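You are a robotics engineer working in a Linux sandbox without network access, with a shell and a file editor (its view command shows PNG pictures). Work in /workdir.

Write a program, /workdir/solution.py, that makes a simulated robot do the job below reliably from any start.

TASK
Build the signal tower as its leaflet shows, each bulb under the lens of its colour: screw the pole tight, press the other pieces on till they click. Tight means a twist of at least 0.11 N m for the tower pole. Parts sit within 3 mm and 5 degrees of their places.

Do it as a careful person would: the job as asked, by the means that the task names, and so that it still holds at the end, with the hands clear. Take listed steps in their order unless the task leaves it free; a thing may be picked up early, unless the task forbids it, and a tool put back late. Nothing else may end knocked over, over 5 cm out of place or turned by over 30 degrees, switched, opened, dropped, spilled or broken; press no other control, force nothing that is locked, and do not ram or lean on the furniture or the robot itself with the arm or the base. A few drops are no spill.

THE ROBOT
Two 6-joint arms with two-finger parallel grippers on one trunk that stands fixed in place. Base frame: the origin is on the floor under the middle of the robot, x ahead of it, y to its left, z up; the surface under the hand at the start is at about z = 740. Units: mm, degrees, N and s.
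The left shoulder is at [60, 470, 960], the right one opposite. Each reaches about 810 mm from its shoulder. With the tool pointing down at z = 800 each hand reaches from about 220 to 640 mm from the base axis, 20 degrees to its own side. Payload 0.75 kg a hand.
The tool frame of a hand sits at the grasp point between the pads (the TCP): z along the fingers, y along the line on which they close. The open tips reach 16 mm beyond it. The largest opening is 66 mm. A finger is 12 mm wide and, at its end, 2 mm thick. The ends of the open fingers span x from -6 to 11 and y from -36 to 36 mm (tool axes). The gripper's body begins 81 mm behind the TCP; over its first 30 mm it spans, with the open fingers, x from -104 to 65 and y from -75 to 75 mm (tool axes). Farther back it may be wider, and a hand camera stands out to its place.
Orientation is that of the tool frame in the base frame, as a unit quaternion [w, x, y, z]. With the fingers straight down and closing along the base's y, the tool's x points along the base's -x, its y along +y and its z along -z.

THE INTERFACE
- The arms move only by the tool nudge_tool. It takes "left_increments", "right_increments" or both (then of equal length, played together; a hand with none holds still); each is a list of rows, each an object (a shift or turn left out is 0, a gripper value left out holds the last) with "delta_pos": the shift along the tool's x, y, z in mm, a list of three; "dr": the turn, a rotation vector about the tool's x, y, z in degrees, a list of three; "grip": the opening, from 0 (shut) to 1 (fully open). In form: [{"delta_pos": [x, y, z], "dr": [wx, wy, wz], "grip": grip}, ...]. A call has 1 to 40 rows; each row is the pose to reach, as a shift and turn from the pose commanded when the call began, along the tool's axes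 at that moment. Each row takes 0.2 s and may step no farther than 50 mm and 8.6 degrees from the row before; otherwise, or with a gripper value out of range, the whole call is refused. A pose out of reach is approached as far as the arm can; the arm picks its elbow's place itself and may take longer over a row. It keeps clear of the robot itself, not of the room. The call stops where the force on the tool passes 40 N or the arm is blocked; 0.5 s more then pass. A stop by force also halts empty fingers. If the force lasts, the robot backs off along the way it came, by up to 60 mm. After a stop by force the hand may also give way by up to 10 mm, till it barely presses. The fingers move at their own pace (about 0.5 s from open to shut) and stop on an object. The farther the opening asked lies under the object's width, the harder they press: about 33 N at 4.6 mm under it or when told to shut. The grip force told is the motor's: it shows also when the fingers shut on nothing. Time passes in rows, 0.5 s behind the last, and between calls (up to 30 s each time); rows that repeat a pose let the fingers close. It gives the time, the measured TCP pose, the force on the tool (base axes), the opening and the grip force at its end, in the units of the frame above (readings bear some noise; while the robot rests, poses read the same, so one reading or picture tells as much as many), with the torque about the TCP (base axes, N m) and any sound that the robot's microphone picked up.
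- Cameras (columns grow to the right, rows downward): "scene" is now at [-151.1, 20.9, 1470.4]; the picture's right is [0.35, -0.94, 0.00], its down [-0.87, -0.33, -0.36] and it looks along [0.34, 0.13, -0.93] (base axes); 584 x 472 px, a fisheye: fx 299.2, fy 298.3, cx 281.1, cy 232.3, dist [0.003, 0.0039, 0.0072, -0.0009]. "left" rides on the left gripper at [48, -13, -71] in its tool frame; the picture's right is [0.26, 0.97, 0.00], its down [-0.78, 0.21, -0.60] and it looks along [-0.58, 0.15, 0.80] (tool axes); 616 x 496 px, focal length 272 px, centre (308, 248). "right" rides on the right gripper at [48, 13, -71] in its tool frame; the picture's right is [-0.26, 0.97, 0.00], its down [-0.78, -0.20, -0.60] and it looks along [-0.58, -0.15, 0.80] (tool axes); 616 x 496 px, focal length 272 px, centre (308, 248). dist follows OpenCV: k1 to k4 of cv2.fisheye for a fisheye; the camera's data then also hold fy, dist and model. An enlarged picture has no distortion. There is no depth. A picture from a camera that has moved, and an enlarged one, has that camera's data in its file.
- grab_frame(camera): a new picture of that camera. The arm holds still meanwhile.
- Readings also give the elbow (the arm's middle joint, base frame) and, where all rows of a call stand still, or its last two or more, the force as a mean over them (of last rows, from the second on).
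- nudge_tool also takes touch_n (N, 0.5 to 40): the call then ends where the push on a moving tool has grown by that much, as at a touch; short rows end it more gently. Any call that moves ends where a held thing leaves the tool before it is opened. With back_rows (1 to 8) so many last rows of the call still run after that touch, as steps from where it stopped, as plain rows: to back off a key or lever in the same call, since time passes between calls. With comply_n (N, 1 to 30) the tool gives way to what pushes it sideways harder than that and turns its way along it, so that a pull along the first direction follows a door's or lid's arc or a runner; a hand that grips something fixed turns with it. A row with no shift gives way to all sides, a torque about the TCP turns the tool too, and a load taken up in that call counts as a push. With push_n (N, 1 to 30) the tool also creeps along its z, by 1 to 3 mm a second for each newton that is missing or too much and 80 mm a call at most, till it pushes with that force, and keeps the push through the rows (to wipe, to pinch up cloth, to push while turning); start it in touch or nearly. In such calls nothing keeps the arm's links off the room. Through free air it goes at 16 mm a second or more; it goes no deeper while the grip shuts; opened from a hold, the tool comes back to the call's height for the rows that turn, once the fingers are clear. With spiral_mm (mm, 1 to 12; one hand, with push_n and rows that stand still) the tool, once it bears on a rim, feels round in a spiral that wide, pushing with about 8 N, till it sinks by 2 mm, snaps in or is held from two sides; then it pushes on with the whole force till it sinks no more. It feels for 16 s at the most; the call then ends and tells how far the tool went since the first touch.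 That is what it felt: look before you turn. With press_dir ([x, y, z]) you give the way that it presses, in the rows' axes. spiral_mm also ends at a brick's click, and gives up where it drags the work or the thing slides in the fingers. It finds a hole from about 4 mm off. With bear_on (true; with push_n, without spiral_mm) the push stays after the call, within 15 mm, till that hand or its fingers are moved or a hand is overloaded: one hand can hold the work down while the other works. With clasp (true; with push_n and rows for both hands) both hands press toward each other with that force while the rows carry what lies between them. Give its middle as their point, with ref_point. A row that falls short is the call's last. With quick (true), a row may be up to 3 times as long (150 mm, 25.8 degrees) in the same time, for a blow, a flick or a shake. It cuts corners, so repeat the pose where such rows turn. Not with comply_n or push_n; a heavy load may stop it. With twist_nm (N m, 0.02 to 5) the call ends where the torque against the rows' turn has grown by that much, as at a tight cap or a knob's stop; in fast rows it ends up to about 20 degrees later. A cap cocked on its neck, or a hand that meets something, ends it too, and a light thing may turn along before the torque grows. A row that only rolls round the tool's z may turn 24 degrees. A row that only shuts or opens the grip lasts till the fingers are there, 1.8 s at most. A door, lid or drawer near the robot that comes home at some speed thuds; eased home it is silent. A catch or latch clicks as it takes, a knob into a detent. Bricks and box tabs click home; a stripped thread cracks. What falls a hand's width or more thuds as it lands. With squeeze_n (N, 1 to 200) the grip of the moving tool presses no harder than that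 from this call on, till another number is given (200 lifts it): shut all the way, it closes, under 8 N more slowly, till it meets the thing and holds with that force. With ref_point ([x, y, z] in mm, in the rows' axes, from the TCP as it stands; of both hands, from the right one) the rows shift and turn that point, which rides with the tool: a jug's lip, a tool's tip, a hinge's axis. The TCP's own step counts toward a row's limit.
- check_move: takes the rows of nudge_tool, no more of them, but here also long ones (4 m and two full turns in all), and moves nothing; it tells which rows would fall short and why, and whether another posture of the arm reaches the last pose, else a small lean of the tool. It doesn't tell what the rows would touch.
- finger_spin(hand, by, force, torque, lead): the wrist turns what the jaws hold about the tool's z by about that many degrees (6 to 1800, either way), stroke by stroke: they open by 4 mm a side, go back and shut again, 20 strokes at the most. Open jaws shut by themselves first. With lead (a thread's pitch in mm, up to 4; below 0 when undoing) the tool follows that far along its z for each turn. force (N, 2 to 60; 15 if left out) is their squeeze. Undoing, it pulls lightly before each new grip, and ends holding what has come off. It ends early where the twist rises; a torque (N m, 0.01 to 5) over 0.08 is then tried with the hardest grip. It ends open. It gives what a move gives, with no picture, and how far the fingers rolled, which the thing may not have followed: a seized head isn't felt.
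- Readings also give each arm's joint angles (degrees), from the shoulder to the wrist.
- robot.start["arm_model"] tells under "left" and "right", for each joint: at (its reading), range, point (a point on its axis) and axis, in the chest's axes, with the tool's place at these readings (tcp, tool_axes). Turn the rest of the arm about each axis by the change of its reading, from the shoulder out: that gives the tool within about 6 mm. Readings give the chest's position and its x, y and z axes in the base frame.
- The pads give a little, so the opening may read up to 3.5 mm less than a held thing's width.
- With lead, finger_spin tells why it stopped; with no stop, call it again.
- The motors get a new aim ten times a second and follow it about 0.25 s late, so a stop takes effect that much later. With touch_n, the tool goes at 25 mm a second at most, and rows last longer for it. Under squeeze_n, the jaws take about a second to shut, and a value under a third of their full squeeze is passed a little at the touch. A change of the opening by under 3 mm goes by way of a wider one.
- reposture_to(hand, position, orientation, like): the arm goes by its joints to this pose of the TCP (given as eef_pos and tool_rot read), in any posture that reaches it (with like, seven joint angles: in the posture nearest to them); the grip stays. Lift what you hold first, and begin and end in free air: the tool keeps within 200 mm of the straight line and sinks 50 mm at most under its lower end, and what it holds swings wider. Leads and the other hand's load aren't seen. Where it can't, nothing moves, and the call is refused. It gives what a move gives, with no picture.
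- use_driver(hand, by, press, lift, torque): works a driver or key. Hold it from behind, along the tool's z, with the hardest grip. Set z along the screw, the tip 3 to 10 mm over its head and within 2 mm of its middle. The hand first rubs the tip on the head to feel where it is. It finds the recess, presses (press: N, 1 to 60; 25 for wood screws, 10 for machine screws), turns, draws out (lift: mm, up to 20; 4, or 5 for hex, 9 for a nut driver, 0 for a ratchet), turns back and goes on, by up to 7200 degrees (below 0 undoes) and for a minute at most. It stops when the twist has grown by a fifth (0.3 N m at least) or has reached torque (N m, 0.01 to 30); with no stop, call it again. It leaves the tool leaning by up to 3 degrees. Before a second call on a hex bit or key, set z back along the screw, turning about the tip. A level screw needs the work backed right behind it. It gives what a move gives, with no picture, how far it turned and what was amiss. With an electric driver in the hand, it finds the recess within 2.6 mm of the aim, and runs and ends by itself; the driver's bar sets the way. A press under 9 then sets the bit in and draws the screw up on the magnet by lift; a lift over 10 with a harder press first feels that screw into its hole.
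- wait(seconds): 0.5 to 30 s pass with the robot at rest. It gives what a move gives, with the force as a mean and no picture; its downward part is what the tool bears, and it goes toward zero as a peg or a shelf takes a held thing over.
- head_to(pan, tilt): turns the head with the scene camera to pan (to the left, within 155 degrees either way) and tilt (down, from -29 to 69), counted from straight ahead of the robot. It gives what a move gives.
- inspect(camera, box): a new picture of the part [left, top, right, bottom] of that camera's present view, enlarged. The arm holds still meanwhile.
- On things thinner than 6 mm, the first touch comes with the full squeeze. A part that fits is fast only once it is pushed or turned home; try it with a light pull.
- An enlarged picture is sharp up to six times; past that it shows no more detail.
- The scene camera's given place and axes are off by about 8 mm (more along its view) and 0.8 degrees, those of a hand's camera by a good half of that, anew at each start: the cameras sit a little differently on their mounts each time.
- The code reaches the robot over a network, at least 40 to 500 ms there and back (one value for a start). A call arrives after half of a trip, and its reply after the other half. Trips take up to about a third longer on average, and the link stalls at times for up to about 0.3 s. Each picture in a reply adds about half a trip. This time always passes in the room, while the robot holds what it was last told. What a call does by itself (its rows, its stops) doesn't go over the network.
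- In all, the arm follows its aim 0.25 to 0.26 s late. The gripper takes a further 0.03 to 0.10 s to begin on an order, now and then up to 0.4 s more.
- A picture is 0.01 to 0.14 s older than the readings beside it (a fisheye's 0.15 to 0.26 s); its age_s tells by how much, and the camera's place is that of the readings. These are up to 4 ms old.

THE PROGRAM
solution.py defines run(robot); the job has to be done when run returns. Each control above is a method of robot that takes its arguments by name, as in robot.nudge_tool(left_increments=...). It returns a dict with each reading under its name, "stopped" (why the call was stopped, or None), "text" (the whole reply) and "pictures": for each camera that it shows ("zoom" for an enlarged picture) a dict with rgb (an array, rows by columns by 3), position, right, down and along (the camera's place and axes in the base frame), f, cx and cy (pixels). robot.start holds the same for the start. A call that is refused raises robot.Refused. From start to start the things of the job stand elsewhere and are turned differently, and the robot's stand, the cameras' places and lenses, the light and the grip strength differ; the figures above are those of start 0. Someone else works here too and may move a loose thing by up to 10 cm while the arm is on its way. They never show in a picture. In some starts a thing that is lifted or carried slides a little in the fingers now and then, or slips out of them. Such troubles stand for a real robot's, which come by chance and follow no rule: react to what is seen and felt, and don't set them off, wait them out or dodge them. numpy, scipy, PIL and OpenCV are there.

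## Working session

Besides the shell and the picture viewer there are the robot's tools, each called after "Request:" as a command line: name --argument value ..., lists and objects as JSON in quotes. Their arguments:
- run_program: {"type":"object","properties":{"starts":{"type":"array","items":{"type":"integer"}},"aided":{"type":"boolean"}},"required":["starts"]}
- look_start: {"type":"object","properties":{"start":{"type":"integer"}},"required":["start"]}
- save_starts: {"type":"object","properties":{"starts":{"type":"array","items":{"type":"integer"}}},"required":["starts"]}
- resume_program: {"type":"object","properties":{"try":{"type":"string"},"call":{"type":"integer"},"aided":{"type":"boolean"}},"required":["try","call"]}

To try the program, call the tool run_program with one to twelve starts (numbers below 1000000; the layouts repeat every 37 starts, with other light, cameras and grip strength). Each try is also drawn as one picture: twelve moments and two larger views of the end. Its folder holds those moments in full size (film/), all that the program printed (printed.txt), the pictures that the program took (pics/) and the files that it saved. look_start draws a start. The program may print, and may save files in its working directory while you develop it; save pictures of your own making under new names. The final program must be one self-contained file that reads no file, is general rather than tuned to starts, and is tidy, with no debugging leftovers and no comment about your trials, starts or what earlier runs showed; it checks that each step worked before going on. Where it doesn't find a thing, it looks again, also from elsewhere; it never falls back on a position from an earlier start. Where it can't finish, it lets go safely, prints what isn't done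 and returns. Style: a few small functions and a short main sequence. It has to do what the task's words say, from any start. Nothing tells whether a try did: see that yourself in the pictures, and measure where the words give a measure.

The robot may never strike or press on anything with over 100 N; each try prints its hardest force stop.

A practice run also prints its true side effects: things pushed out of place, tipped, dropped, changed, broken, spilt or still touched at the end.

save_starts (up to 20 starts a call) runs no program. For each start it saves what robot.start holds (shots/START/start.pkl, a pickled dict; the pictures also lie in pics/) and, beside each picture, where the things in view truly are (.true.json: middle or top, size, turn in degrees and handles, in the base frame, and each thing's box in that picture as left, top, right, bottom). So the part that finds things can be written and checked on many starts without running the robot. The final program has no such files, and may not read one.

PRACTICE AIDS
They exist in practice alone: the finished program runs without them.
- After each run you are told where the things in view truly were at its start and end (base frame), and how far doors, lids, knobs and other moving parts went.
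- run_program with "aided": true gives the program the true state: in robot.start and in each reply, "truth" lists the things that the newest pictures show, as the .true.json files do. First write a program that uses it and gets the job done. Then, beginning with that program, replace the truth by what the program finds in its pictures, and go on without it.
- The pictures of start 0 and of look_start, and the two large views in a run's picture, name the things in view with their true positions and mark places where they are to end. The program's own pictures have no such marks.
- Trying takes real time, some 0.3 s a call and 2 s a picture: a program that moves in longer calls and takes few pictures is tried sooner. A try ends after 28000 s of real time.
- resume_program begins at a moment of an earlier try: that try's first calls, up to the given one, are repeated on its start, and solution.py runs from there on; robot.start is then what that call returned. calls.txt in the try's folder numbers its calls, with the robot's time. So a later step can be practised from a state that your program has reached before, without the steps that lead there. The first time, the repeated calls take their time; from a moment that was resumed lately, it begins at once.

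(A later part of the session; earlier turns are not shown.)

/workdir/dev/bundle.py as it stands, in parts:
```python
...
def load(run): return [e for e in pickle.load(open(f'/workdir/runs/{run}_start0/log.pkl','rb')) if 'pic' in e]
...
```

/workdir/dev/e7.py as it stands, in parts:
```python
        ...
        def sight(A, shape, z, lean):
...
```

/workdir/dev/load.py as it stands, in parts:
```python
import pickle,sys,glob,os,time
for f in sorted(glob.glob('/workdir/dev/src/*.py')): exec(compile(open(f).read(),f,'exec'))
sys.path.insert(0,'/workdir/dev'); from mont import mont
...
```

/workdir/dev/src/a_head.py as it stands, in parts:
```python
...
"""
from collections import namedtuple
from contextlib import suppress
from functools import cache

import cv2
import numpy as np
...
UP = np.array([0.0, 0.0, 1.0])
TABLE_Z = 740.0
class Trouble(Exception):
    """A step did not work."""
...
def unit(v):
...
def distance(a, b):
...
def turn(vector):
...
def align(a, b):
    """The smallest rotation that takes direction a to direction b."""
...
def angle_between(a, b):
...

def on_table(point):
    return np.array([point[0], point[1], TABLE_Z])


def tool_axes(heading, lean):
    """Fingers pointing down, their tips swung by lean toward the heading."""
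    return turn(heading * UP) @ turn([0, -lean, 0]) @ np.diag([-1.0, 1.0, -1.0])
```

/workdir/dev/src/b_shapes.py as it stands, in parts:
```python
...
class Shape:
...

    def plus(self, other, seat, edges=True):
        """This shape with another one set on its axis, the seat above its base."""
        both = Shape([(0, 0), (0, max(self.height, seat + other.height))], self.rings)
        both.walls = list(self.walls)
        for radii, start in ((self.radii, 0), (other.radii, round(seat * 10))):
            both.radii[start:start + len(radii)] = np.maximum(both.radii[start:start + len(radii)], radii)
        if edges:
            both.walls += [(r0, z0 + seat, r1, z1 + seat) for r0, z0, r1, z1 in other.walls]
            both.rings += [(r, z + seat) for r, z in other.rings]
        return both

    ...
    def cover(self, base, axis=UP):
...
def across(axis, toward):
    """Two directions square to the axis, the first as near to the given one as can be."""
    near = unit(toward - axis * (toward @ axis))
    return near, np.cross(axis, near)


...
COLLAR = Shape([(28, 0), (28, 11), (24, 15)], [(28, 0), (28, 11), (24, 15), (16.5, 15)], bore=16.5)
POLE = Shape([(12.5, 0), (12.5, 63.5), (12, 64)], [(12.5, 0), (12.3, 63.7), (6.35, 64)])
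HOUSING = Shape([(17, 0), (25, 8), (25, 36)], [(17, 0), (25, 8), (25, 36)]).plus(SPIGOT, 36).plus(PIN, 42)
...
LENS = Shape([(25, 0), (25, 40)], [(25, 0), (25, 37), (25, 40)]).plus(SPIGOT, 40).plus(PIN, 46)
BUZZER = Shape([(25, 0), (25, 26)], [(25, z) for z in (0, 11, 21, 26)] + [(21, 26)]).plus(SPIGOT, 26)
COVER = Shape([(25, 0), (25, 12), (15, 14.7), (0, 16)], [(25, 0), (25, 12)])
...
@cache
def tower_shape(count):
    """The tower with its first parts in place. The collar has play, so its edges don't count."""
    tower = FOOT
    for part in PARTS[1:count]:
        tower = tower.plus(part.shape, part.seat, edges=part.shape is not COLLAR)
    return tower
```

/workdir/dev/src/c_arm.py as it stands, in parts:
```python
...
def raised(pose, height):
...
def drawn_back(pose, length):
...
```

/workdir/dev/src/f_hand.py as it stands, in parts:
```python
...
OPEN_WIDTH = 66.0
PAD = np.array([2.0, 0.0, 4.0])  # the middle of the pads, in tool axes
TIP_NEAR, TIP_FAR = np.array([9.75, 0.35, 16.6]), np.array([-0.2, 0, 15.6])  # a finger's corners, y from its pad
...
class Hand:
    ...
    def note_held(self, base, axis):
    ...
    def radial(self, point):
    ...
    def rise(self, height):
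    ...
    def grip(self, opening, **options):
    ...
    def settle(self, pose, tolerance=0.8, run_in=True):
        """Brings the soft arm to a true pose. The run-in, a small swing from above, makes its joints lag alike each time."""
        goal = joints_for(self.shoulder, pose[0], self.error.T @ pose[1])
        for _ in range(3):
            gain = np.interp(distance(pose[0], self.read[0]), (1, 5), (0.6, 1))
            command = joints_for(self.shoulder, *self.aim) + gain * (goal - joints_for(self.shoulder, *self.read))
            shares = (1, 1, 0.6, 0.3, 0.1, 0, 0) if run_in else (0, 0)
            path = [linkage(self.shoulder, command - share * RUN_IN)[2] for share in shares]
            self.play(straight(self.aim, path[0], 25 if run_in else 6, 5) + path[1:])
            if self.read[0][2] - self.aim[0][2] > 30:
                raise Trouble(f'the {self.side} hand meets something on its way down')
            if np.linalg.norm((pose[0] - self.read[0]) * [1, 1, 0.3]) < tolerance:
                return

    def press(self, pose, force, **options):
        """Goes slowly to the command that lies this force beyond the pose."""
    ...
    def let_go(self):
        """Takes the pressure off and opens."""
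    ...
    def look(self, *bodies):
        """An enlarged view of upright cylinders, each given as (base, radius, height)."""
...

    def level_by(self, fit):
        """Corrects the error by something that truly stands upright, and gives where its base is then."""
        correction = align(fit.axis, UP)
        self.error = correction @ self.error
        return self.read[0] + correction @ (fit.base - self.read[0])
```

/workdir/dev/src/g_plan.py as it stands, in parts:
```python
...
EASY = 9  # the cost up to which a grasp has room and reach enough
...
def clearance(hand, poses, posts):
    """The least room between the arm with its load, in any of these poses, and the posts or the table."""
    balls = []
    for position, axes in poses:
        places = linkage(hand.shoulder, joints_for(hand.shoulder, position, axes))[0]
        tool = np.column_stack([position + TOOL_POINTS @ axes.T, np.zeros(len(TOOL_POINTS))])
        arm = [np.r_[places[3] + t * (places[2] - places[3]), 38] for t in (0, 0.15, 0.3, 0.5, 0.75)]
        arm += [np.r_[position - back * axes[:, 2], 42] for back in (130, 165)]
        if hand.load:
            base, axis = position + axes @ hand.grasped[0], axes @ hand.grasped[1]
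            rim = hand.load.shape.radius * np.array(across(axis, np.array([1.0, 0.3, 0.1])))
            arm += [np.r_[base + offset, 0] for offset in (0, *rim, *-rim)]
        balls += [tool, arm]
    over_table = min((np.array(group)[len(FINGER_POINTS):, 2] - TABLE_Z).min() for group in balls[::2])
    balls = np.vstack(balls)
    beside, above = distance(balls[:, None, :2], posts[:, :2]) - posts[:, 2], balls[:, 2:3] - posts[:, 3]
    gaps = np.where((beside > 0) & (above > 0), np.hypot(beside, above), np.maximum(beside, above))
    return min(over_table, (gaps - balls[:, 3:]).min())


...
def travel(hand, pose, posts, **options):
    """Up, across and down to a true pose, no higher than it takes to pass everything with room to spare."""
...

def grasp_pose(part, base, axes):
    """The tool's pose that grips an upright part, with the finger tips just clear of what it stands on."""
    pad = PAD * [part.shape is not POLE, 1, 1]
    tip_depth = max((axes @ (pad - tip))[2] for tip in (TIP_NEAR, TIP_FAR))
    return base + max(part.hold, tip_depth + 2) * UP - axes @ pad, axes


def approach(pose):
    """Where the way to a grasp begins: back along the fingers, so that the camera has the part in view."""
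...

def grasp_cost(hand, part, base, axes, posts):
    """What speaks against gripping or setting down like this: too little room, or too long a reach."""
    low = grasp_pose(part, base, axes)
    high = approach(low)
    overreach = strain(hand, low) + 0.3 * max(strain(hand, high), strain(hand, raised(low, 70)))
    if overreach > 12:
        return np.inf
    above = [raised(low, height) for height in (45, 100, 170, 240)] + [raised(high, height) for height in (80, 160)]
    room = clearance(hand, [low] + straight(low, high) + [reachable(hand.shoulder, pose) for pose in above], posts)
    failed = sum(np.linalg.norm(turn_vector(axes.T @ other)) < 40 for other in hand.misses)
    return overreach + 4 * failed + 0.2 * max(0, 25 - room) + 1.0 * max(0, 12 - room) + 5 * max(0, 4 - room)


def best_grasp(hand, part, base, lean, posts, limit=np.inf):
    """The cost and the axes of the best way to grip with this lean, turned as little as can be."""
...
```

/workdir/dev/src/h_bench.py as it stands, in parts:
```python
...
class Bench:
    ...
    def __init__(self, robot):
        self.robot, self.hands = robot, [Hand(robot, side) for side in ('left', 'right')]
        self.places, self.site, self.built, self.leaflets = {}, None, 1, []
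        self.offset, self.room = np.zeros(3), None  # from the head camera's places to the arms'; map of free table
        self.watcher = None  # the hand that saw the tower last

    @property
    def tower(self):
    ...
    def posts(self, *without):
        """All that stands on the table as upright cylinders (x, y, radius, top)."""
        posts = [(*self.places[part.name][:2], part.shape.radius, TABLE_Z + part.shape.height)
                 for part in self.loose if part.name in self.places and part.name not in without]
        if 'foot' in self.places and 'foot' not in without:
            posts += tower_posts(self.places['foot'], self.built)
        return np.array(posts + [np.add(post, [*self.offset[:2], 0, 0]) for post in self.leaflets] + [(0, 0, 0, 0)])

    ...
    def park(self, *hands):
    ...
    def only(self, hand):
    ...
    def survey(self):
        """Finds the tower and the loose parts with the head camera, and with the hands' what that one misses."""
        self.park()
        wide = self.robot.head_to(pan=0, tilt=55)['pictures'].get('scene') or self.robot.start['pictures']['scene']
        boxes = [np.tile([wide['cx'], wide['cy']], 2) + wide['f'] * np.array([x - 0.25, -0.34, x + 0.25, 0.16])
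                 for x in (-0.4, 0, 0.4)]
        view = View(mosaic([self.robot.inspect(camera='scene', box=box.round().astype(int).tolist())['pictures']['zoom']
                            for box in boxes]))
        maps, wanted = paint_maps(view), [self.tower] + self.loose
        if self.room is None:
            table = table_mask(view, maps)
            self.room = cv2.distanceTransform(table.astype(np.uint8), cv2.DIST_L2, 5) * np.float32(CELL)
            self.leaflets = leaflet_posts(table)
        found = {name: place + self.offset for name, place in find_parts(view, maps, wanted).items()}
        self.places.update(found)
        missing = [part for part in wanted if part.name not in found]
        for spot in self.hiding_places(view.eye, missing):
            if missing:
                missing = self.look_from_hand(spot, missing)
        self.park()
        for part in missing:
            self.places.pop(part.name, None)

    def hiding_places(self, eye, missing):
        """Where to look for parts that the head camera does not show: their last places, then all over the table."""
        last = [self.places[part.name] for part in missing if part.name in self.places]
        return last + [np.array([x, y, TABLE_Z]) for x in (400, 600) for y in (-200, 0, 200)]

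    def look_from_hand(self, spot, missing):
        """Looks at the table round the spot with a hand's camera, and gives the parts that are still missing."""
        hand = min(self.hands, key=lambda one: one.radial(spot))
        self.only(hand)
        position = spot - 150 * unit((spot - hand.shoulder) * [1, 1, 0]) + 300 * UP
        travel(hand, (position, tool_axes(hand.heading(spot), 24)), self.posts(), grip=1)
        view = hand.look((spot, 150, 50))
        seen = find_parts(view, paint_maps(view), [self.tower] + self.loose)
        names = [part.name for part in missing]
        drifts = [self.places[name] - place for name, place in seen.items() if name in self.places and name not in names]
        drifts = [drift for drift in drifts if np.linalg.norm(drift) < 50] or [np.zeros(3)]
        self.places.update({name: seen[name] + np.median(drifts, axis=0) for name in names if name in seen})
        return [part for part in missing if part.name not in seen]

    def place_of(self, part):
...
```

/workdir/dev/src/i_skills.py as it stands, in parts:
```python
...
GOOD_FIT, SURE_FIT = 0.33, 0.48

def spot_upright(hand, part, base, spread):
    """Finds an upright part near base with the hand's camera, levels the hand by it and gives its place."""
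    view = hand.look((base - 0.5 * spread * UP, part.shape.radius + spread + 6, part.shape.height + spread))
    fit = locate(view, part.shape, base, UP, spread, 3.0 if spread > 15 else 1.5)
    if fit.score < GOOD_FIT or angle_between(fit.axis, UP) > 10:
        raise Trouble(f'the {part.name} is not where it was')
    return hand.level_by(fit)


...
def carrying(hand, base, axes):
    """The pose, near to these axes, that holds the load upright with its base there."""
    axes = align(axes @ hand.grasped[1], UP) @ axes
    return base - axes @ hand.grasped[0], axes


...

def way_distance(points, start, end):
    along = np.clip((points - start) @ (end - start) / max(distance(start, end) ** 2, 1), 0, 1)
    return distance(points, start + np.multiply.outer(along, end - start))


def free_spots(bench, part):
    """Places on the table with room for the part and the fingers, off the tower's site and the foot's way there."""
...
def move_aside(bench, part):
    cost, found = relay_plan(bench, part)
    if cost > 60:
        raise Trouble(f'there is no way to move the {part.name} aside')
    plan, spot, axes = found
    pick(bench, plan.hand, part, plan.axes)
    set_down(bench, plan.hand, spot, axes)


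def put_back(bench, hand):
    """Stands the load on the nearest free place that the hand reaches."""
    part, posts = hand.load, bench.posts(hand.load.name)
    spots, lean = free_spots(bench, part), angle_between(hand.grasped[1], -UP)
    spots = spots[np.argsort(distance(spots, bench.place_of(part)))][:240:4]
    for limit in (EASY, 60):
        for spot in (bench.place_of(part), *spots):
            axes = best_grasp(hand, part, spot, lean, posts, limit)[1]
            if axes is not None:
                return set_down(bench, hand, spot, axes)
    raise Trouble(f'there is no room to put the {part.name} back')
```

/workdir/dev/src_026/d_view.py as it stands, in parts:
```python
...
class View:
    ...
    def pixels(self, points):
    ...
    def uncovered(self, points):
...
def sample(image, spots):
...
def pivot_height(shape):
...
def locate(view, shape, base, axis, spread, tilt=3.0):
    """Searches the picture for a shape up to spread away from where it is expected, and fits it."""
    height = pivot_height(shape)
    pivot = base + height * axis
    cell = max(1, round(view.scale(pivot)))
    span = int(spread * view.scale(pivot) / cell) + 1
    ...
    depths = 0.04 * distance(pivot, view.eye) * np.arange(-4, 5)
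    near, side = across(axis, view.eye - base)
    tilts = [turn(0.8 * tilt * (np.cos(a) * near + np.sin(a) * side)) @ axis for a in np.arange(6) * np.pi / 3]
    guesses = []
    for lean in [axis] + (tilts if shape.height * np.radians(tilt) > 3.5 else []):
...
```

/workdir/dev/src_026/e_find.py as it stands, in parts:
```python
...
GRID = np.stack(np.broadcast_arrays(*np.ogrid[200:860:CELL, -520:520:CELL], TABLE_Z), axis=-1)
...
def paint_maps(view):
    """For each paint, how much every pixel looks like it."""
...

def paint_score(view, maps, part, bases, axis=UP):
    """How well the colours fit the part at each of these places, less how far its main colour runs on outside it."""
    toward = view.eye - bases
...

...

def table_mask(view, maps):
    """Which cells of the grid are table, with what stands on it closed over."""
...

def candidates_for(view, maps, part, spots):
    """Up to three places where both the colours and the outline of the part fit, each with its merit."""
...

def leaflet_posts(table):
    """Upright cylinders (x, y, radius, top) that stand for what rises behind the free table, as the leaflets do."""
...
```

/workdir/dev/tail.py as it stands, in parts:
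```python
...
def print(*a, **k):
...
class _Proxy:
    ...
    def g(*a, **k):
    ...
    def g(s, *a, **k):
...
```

View /workdir/pics/a.png

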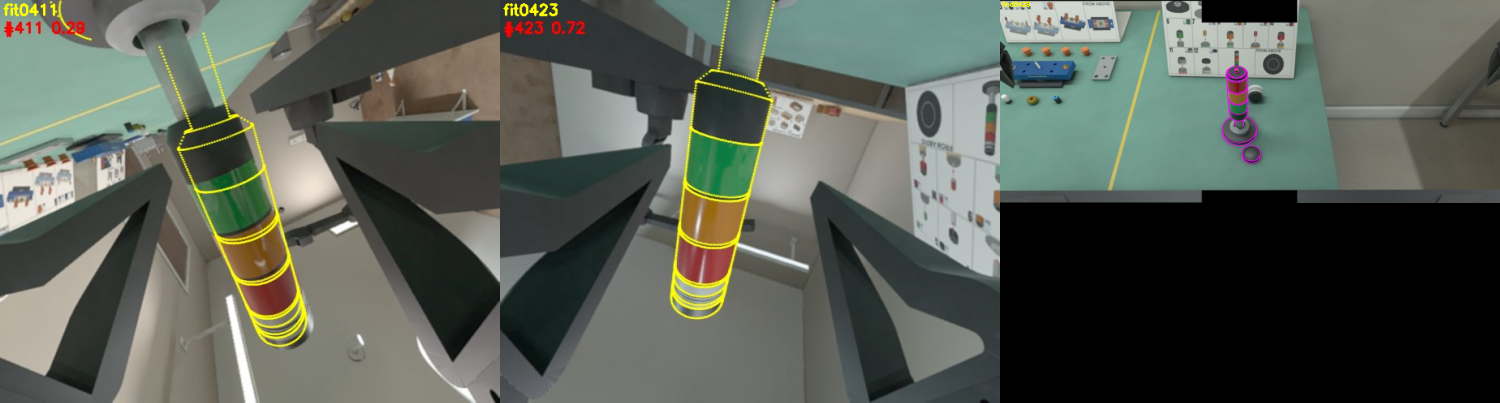

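```bash
cd /workdir; for k in 0 1 3 4 5 8 9; do grep -A4 "PRESS_FROM_SIDE" runs/027_start$k/log.txt | grep -E "fit tower|level_by" | paste - - | awk -v k=$k '{$1=$2=$3="";print k,$0}' | sed -E 's/base.*level_by//' | head -9; done | cut -c1-130; python - <<'E'
import re,glob,numpy as np,collections
S=collections.defaultdict(list)
for f in glob.glob('/workdir/runs/027_start*/log.txt'):
    first=False
    for l in open(f):
        if ' PICK ' in l: first=True
        m=re.search(r'fit (\w+) sc ([\d.]+).*tilt ([\d.]+)',l)
        if m and first: S[m.group(1)].append((float(m.group(2)),float(m.group(3))));first=False
for k,v in S.items(): print(k,len(v),np.sort([a for a,b in v])[:6],'med',np.median([a for a,b in v]),'tilt',np.sort([b for a,b in v])[-3:])
E
```

```text
0    fit tower sc 0.29 moved [15.3 -8.3 26.1] tilt 2.5 base [408.6 -27.6 766.3] foot(383 -17 740 t0) #423 t809 c139 fit tower sc 0
0    level_by l E [-1.8 -1.6 -0. ]
1    fit tower sc 0.63 moved [ 1.5 0.6 -2.9] tilt 0.4  l E [-0.3 0.3 0. ]
3    fit tower sc 0.53 moved [ 3.6 -2.7 4.7] tilt 1.3  r E [0.3 0.2 0. ]
4    fit tower sc 0.64 moved [-15.1 2.5 -0.9] tilt 2.0  r E [ 0.5 -0.1 0. ]
4    fit tower sc 0.44 moved [-25. 14.6 -6.2] tilt 3.1  l E [-2.8 2.4 0.1]
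4    fit tower sc 0.50 moved [-35.2 -4.6 -3.8] tilt 1.4  l E [0.9 3.7 0.2]
4    fit tower sc 0.68 moved [-18.5 1.7 -8.6] tilt 1.5  r E [ 1.6 -0.1 0. ]
4    fit tower sc 0.69 moved [-8.8 10.2 10.8] tilt 2.5  r E [-0.5 2. -0. ]
4    fit tower sc 0.52 moved [-2.5 -8.2 17.8] tilt 4.8  l E [-4.5 6.3 -0. ]
4    fit tower sc 0.69 moved [-8.3 5.6 9.4] tilt 0.4  r E [-0.4 2. -0. ]
4    fit tower sc 0.71 moved [-21.7 7.3 -4.2] tilt 1.5  r E [0.7 0.6 0. ]
4    fit tower sc 0.44 moved [ -5.4 -17. 23.5] tilt 1.1  l E [-4.2 3.7 -0.1]
5    fit tower sc 0.69 moved [14.2 3.3 -1.7] tilt 2.8  l E [ 0.8 1.2 -0.1]
8    fit tower sc 0.70 moved [ -6.6 1.4 -18.5] tilt 3.9  l E [-3. 1.4 -0.1]
9    fit tower sc 0.60 moved [14.8 -4.5 9.2] tilt 2.7  r E [-1.3 -3.2 0. ]
bulb 33 [0.48 0.48 0.49 0.51 0.52 0.52] med 0.59 tilt [1.8 1.8 3.1]
collar 12 [0.65 0.71 0.71 0.72 0.72 0.74] med 0.745 tilt [2.2 2.4 3.1]
pole 15 [0.47 0.49 0.51 0.52 0.53 0.55] med 0.56 tilt [2.  2.2 2.8]
housing 10 [0.54 0.54 0.56 0.57 0.57 0.6 ] med 0.585 tilt [1.8 2.1 3. ]
lens 31 [0.07 0.57 0.6  0.62 0.62 0.63] med 0.66 tilt [2.  2.5 2.8]
buzzer 12 [0.44 0.45 0.61 0.63 0.64 0.66] med 0.66 tilt [1.4 2.1 2.2]
cover 11 [0.75 0.75 0.75 0.78 0.78 0.79] med 0.79 tilt [1.3 1.7 1.9]
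```

```bash
cd /workdir; cp -r dev/src dev/src_027; python - <<'E'
def edit(f, *pairs):
    p='dev/src/'+f; s=open(p).read()
    for a,b in pairs:
        assert s.count(a)==1,(f,a,s.count(a))
        s=s.replace(a,b)
    open(p,'w').write(s)

edit('a_head.py',
('from collections import namedtuple','from collections import defaultdict, namedtuple'),
('from functools import cache\n','from functools import cache\nfrom itertools import product\n'),
('''def tool_axes(heading, lean):
    """Fingers pointing down, their tips swung by lean toward the heading."""
    return turn(heading * UP) @ turn([0, -lean, 0]) @ np.diag([-1.0, 1.0, -1.0])
''','''def leaning(heading, lean):
    """The rotation that swings the lower end of something upright by lean toward the heading."""
    return turn(heading * UP) @ turn([0, -lean, 0])


def tool_axes(heading, lean):
    """The fingers point down and close across the heading."""
    return leaning(heading, lean) @ np.diag([-1.0, 1.0, -1.0])
'''))

edit('b_shapes.py',
('''    def plus(self, other''','''    def resting(self, spot, axis):
        """Where its base is when it rests on the table with this axis, its middle over the spot."""
        height = (self.radii * np.hypot(*axis[:2]) - np.arange(len(self.radii)) / 10 * axis[2]).max()
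        return spot + height * UP - self.height / 2 * axis * [1, 1, 0]

    def bulk(self, base, axis):
        """The upright cylinder round it: its base, radius and height."""
        sine, cosine = np.hypot(*axis[:2]), abs(axis[2])
        height = self.height * cosine + 2 * self.radius * sine
        return base + self.height / 2 * axis - height / 2 * UP, np.hypot(self.radius, self.height / 2 * sine), height

    def plus(self, other'''),
('near = unit(toward - axis * (toward @ axis))','near = unit(toward - np.multiply.outer(toward @ axis, axis))'),
('''@cache
def tower_shape''','''def rest_axes(shape):
    """The ways in which a part comes to rest: upright, on its side, and on its top or on the pin there."""
    tilts = (90, 152) if shape in (HOUSING, LENS) else (90,)
    return [UP] + [leaning(heading, tilt) @ UP for tilt, heading in product(tilts, range(0, 360, 15))] \\
        + [-UP] * (shape in (COLLAR, BUZZER, COVER))


@cache
def tower_shape'''))

edit('d_view.py',
('''    tilts = [turn(0.8 * tilt * (np.cos(a) * near + np.sin(a) * side)) @ axis for a in np.arange(6) * np.pi / 3]
''','''    rings = int(np.ceil(tilt / 3))
    tilts = [turn(0.8 * tilt * ring / rings * (np.cos(a) * near + np.sin(a) * side)) @ axis
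             for ring in range(1, rings + 1) for a in np.arange(6 * ring) * np.pi / 3 / ring]
'''))

s=open('dev/src/e_find.py').read()
a=s.index('def paint_score'); b=s.index('def table_mask'); c=s.index('def candidates_for'); d=s.index('def leaflet_posts')
s=s[:a]+'''def paint_score(view, maps, part, bases, axis):
    """How well the colours fit the part at each of these places, less how far its main colour runs on outside it."""
    near, side = across(axis, view.eye - bases[:, None])
    far_end, near_end = (0, part.shape.height)[::1 if (view.eye - bases.mean(0)) @ axis > 0 else -1]

    def likeness(paint, radius, height, angles):
        t = np.radians(angles)[:, None]
        points = bases[:, None] + height * axis + radius * (np.cos(t) * near + np.sin(t) * side)
        return sample(maps[paint], view.pixels(points))

    inside = np.mean([likeness(*spot, [-65, -35, 0, 35, 65]).mean(1) for spot in part.paint], axis=0)
    paint, outer = part.paint[0][0], part.shape.radius + 8
    outside = np.hstack([likeness(paint, outer, part.paint[0][2], [-90, 90]), likeness(paint, outer, far_end, [0]),
                         likeness(paint, outer, near_end, [180])])
    return inside - 0.6 * outside.mean(1)


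'''+s[b:c]+'''def candidates_for(view, maps, part, axis, table):
    """Up to three places where both the colours and the outline of the part fit, each with its merit."""
    (paint, radius, height), shape = part.paint[0], part.shape
    bases = shape.resting(GRID, axis)
    marks = bases + radius * across(axis, view.eye - bases)[0] + height * axis
    likely = table & (sample(maps[paint], view.pixels(marks)) > 0.15)
    bases = bases[likely][view.uncovered(marks[likely])][:30000]
    scores = paint_score(view, maps, part, bases, axis) if len(bases) else np.zeros(1)
    for _ in range(3):
        if scores.max() < 0.3:
            return
        base, colour, height = bases[scores.argmax()], scores.max(), pivot_height(shape)
        scores[distance(bases, base) < 30] = 0
        fit = locate(view, shape, base, axis, max(8, 0.4 * shape.radius), 1.0 if axis is UP else 3.0)
        ray = fit.base + height * fit.axis - view.eye
        if fit.score > 0.4:
            place = on_table(view.eye + ray * (base + height * axis - view.eye)[2] / ray[2])
            yield colour + 2 * fit.score, part, place, same_tilt(fit.axis, axis)


def find_parts(view, maps, parts, suspects):
    """The place and axis of each part that the view shows clearly. The suspects may have fallen, and come last."""
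    table, found = table_mask(view, maps), {}
    standing = [part for part in parts if part.name not in suspects]
    for group in (standing[:1], standing, standing, parts):
        candidates = [candidate for part in group if part.name not in found
                      for axis in (rest_axes(part.shape) if part.name in suspects else [UP])
                      for candidate in candidates_for(view, maps, part, axis, table)]
        for _, part, place, axis in sorted(candidates, key=lambda candidate: -candidate[0]):
            if part.name not in found and all(distance(place, other) > 28 for other, _ in found.values()):
                found[part.name] = place, axis
                view.covers.append(part.shape.cover(part.shape.resting(place, axis), axis))
    return found


'''+s[d:]
open('dev/src/e_find.py','w').write(s)

edit('a_head.py',
('''def on_table(point):''','''def same_tilt(direction, other):
    """The direction, raised or lowered till it is as steep as the other one."""
    return np.hypot(*other[:2]) * unit(direction * [1, 1, 0]) + other[2] * UP


def on_table(point):'''))

edit('f_hand.py',
('''PAD = np.array''','''FIRM = 60  # more than the grip can give; under any such limit the jaws shut slowly and don't jolt things
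PAD = np.array'''),
('''            if np.linalg.norm((pose[0] - self.read[0]) * [1, 1, 0.3]) < tolerance:
                return
''','''            miss = pose[0] - self.read[0]
            if np.linalg.norm(miss * [1, 1, 0.3]) < tolerance or (self.load and miss[2] > 3):
                return  # a load that has sunk lower may have caught on what is under it
'''),
('''    def level_by(self, fit):
        """Corrects the error by something that truly stands upright, and gives where its base is then."""
        correction = align(fit.axis, UP)
        self.error = correction @ self.error
        return self.read[0] + correction @ (fit.base - self.read[0])
''','''    def level_by(self, fit, axis=UP):
        """Corrects the error by something that truly has this axis, and gives where its base is then."""
        correction = align(fit.axis, axis)
        self.error = correction @ self.error
        return self.read[0] + correction @ (fit.base - self.read[0])
'''))

edit('g_plan.py',
('''            arm += [np.r_[base + offset, 0] for offset in (0, *rim, *-rim)]
''','''            arm += [np.r_[base + z * axis + offset, 0] for z in (0, hand.load.shape.height) for offset in (*rim, *-rim)]
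'''),
('''def grasp_pose(part, base, axes):
    """The tool's pose that grips an upright part, with the finger tips just clear of what it stands on."""
    pad = PAD * [part.shape is not POLE, 1, 1]
    tip_depth = max((axes @ (pad - tip))[2] for tip in (TIP_NEAR, TIP_FAR))
    return base + max(part.hold, tip_depth + 2) * UP - axes @ pad, axes
''','''def grasp_pose(part, base, axes, axis=UP):
    """The tool's pose that grips a part, with the finger tips just clear of what it rests on."""
    pad, height = PAD * [part.shape is not POLE, 1, 1], part.shape.resting(part.hold * axis, axis)[2]
    tip_depth = max((axes @ (pad - tip))[2] for tip in (TIP_NEAR, TIP_FAR))
    return base + part.hold * axis + max(0, tip_depth + 2 - height) * UP - axes @ pad, axes
'''),
('''def grasp_cost(hand, part, base, axes, posts):
    """What speaks against gripping or setting down like this: too little room, or too long a reach."""
    low = grasp_pose(part, base, axes)
''','''def grasp_cost(hand, part, spot, axes, posts, axis=UP):
    """What speaks against gripping or setting down like this: too little room, or too long a reach."""
    low = grasp_pose(part, part.shape.resting(spot, axis), axes, axis)
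'''))

edit('h_bench.py',
('''        self.watcher = None  # the hand that saw the tower last
''','''        self.watcher = None  # the hand that saw the tower last
        self.axes, self.suspects = defaultdict(lambda: UP), set()  # how each part rests; those that may have fallen
'''),
('''        posts = [(*self.places[part.name][:2], part.shape.radius, TABLE_Z + part.shape.height)
                 for part in self.loose if part.name in self.places and part.name not in without]
''','''        posts = [(*self.places[part.name][:2], radius, TABLE_Z + height)
                 for part in self.loose if part.name in self.places and part.name not in without
                 for _, radius, height in [part.shape.bulk(0, self.axes[part.name])]]
'''),
('''        found = {name: place + self.offset for name, place in find_parts(view, maps, wanted).items()}
        self.places.update(found)
        missing = [part for part in wanted if part.name not in found]
        for spot in self.hiding_places(view.eye, missing):
            if missing:
                missing = self.look_from_hand(spot, missing)
        self.park()
        for part in missing:
            self.places.pop(part.name, None)

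    def hiding_places(self, eye, missing):
        """Where to look for parts that the head camera does not show: their last places, then all over the table."""
        last = [self.places[part.name] for part in missing if part.name in self.places]
        return last + [np.array([x, y, TABLE_Z]) for x in (400, 600) for y in (-200, 0, 200)]

    def look_from_hand(self, spot, missing):
''','''        missing = self.note(find_parts(view, maps, wanted, self.suspects), wanted, self.offset)
        last_places = [self.places[part.name] for part in missing if part.name in self.places]
        for spot in last_places + [on_table(spot) for spot in product((400, 600), (-200, 0, 200))]:
            if missing:
                missing = self.look_from_hand(spot, 150, missing)
        self.park()
        for part in missing:
            self.places.pop(part.name, None)
        self.suspects.update(part.name for part in missing if part.name != 'foot')

    def note(self, found, wanted, shift):
        """Notes those of the wanted parts that were found, and gives the others."""
        for name in found.keys() & {part.name for part in wanted}:
            self.places[name], self.axes[name] = found[name][0] + shift, found[name][1]
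        return [part for part in wanted if part.name not in found]

    def look_from_hand(self, spot, radius, missing):
'''),
('''        view = hand.look((spot, 150, 50))
        seen = find_parts(view, paint_maps(view), [self.tower] + self.loose)
        names = [part.name for part in missing]
        drifts = [self.places[name] - place for name, place in seen.items() if name in self.places and name not in names]
        drifts = [drift for drift in drifts if np.linalg.norm(drift) < 50] or [np.zeros(3)]
        self.places.update({name: seen[name] + np.median(drifts, axis=0) for name in names if name in seen})
        return [part for part in missing if part.name not in seen]
''','''        view, names = hand.look((spot, radius, 50)), {part.name for part in missing}
        seen = find_parts(view, paint_maps(view), [self.tower] + self.loose, self.suspects & names)
        drifts = [self.places[name] - seen[name][0] for name in seen.keys() & self.places.keys() - names]
        drifts = [drift for drift in drifts if np.linalg.norm(drift) < 50] or [np.zeros(3)]
        return self.note(seen, missing, np.median(drifts, axis=0))
'''))

s=open('dev/src/i_skills.py').read()
a=s.index('def spot_upright'); b=s.index('def way_distance')
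s=s[:a]+'''def sight(hand, part, base, spread, axis=UP):
    """Finds a resting part near base with the hand's camera and levels the hand by it. Gives its base and axis."""
    bottom, radius, height = part.shape.bulk(base, axis)
    view = hand.look((bottom - 0.5 * spread * UP, radius + spread + 6, height + spread))
    fit = locate(view, part.shape, base, axis, spread, np.interp(spread, (10, 20, 35, 40), (1.5, 3, 3, 6)))
    if fit.score < GOOD_FIT or angle_between(fit.axis, axis) > 12:
        raise Trouble(f'the {part.name} is not where it was')
    axis = same_tilt(fit.axis, axis)
    return hand.level_by(fit, axis), axis


def close_on(bench, hand, part, axes):
    """Steers the hand round the part and shuts it."""
    planned = axis = bench.axes[part.name]
    base = part.shape.resting(bench.place_of(part), axis)
    bench.only(hand)
    hand.misses.append(axes)
    pose = grasp_pose(part, base, axes, axis)
    travel(hand, approach(pose), bench.posts(), grip=1)
    clear = TABLE_Z + part.shape.bulk(base, axis)[2] - pose[0][2] + 28
    for spread, gap, tolerance in ((35, clear + 6, 2.5), (10, clear - 10, 2.5), (6, 10, 3), (6, 0, 2)):
        base, axis = sight(hand, part, base, spread, axis)
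        pose = drawn_back(grasp_pose(part, base, align(planned, axis) @ axes, axis), gap)
        hand.settle(pose, tolerance, run_in=gap > clear)
        if distance(hand.read[0], pose[0]) > 15:
            raise Trouble(f'the {hand.side} hand does not get to the {part.name}')
    hand.note_held(base, axis)
    hand.grip(0, squeeze_n=FIRM)
    if abs(hand.width + 1 - part.width) > 4:
        raise Trouble(f'the fingers missed the {part.name}')
    hand.misses.clear()


def sight_held(hand, part, *bodies):
    """Sees anew how the part sits between the fingers, where it may have slid down. Gives the view."""
    (base, axis), fits = hand.held, []
    bottom, radius, height = part.shape.bulk(base, axis)
    view = hand.look((bottom - 25 * UP, radius + 12, height + 33), *bodies)
    for slide in np.arange(0, part.shape.height - part.hold + 12, 11):
        fits.append(locate(view, part.shape, base - slide * UP, axis, 8))
        if fits[-1].score > SURE_FIT:
            break
    fit = max(fits, key=lambda one: one.score)
    if fit.score < GOOD_FIT or hand.width < part.width - 6:
        raise Trouble(f'the {part.name} is not in the fingers as it should be')
    hand.note_held(fit.base, fit.axis)
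    view.covers.append(part.shape.cover(fit.base, fit.axis))
    return view


def pick(bench, hand, part, axes):
    bench.suspects.add(part.name)
    close_on(bench, hand, part, axes)
    hand.load = part
    hand.rise(35)
    sight_held(hand, part)


def carrying(hand, base, axes, axis=UP):
    """The pose, near to these axes, that holds the load with this base and axis."""
    axes = align(axes @ hand.grasped[1], axis) @ axes
    return base - axes @ hand.grasped[0], axes


def set_down(bench, hand, spot, axes, axis=UP):
    """Lowers the load till the table stops it, and lets go."""
    part = hand.load
    base = part.shape.resting(spot, axis)
    travel(hand, carrying(hand, base + 55 * UP, axes, axis), bench.posts(part.name), may_stop=True)
    bench.places[part.name], bench.axes[part.name] = spot, axis
    with suppress(Trouble):
        sight_held(hand, part)
        hand.settle(carrying(hand, base + 22 * UP, axes, axis), 2)
    for _ in range(15):
        before = hand.read[0][2]
        hand.press(raised(hand.aim, -6), 0, may_stop=True)
        if before - hand.read[0][2] < 2:
            break
    hand.let_go()
    hand.rise(70)


'''+s[b:]
s=s.replace('''    set_down(bench, plan.hand, spot, axes)


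def put_back(bench, hand):
    """Stands the load on the nearest free place that the hand reaches."""
    part, posts = hand.load, bench.posts(hand.load.name)
    spots, lean = free_spots(bench, part), angle_between(hand.grasped[1], -UP)
    spots = spots[np.argsort(distance(spots, bench.place_of(part)))][:240:4]
    for limit in (EASY, 60):
        for spot in (bench.place_of(part), *spots):
            axes = best_grasp(hand, part, spot, lean, posts, limit)[1]
            if axes is not None:
                return set_down(bench, hand, spot, axes)
    raise Trouble(f'there is no room to put the {part.name} back')
''','''    set_down(bench, plan.hand, spot, axes)


def spots_near(bench, part):
    """The part's own place, then free ones ever farther from it."""
    spots, chosen = free_spots(bench, part), [bench.place_of(part)]
    for spot in spots[np.argsort(distance(spots, chosen[0]))]:
        if distance(chosen, spot).min() > 20 + 0.2 * distance(spot, chosen[0]):
            chosen.append(spot)
    return chosen[:30]


def put_back(bench, hand):
    """Sets the load down on the nearest free place that the hand reaches."""
    part, posts = hand.load, bench.posts(hand.load.name)
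    lean = np.clip(-np.degrees(np.arctan2(hand.grasped[1][0], -hand.grasped[1][2])), -40, 48)
    for limit, spot in product((EASY, 60), spots_near(bench, part)):
        axes = best_grasp(hand, part, spot, lean, posts, limit)[1]
        if axes is not None:
            return set_down(bench, hand, spot, axes, same_tilt(*[axes @ hand.grasped[1]] * 2))
    raise Trouble(f'there is no room to put the {part.name} back')


# ---------------------------------------------------------------- standing a fallen part up

def fallen_grasps(bench, part):
    """The ways to grip a fallen part across its axis: the cost, the hand, its axes, its lean and the part's lean."""
    place, axis, posts = bench.place_of(part), bench.axes[part.name], bench.posts(part.name)
    headings = np.degrees(np.arctan2(axis[1], axis[0])) + np.arange(0, 360, 180 if axis[2] > -0.99 else 30)
    for hand, heading, lean in product(bench.hands, headings, (0, -20, 20, -35, -40, -45, 40, 45, 50)):
        axes, (x, _, z) = tool_axes(heading, lean), axis @ leaning(heading, 0)
        yield grasp_cost(hand, part, place, axes, posts, axis), hand, axes, lean, np.degrees(np.arctan2(-x, z))


def turning_plan(bench, part):
    """A grasp, and the way to set the part down: about upright if that can be, else across the arm, ready for that."""
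    posts, spots, best = bench.posts(part.name), spots_near(bench, part), (75, None)
    grasps = sorted(fallen_grasps(bench, part), key=lambda grasp: grasp[0])
    for (goal, detour), (cost, hand, axes, lean, tilt) in product(((10, 0), (-10, 0), (90, 25), (-90, 25)), grasps):
        lean = (lean + goal - tilt + 180) % 360 - 180
        offsets = (90, -90) if detour else (0, 45, -45, 90, -90, 135, -135)
        for spot, offset in product(spots, offsets) if abs(lean) < 51 else ():
            heading = hand.heading(spot) + offset
            total = cost + detour + 0.01 * distance(spot, spots[0]) + 0.05 * max(0, abs(hand.radial(spot) - 470) - 50)
            if total + 2 < best[0]:
                ending = spot, tool_axes(heading, lean), leaning(heading, goal) @ UP
                total += grasp_cost(hand, part, spot, ending[1], posts, ending[2])
                best = min(best, (total, (hand, axes, ending)), key=lambda plan: plan[0])
    if best[1] is None:
        raise Trouble(f'there is no way to stand the {part.name} up')
    return best[1]


def stand_up(bench, part):
    """Looks closely at how a part rests, and turns it by a quarter at a time till it is upright."""
    for _ in range(5):
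        bench.look_from_hand(bench.place_of(part), 85, [part])
        if bench.axes[part.name][2] > 0.95:
            bench.axes[part.name] = UP
            return bench.suspects.discard(part.name)
        hand, axes, ending = turning_plan(bench, part)
        pick(bench, hand, part, axes)
        set_down(bench, hand, *ending)
    raise Trouble(f'the {part.name} does not stay upright')
''').replace("same_tilt(*[axes @ hand.grasped[1]] * 2)","axes @ hand.grasped[1]")
s=s.replace('''    set_down(bench, plan.hand, spot, axes)
''','''    set_down(bench, plan.hand, spot, axes)
    bench.suspects.discard(part.name)
''')
open('dev/src/i_skills.py','w').write(s)
E
python - <<'E'
exec(open('/workdir/dev/load.py').read())
ax=tool_axes(30,25); g=UP@ax; print(g, -np.degrees(np.arctan2(g[0],-g[2])))
print(leaning(0,90)@UP, LENS.resting(on_table((0,0)),leaning(0,152)@UP), COVER.resting(on_table((0,0)),-UP), LENS.bulk(0,UP), LENS.resting(27*UP,UP))
E
```

```text
[-0.4  0.  -0.9] 25.0
[-1.  0.  0.] [ 12.9   0.  789.9] [  0.    0.  755.9] (array([0., 0., 0.]), np.float64(25.0), np.float64(55.0)) [ 0.  0. 27.]
```

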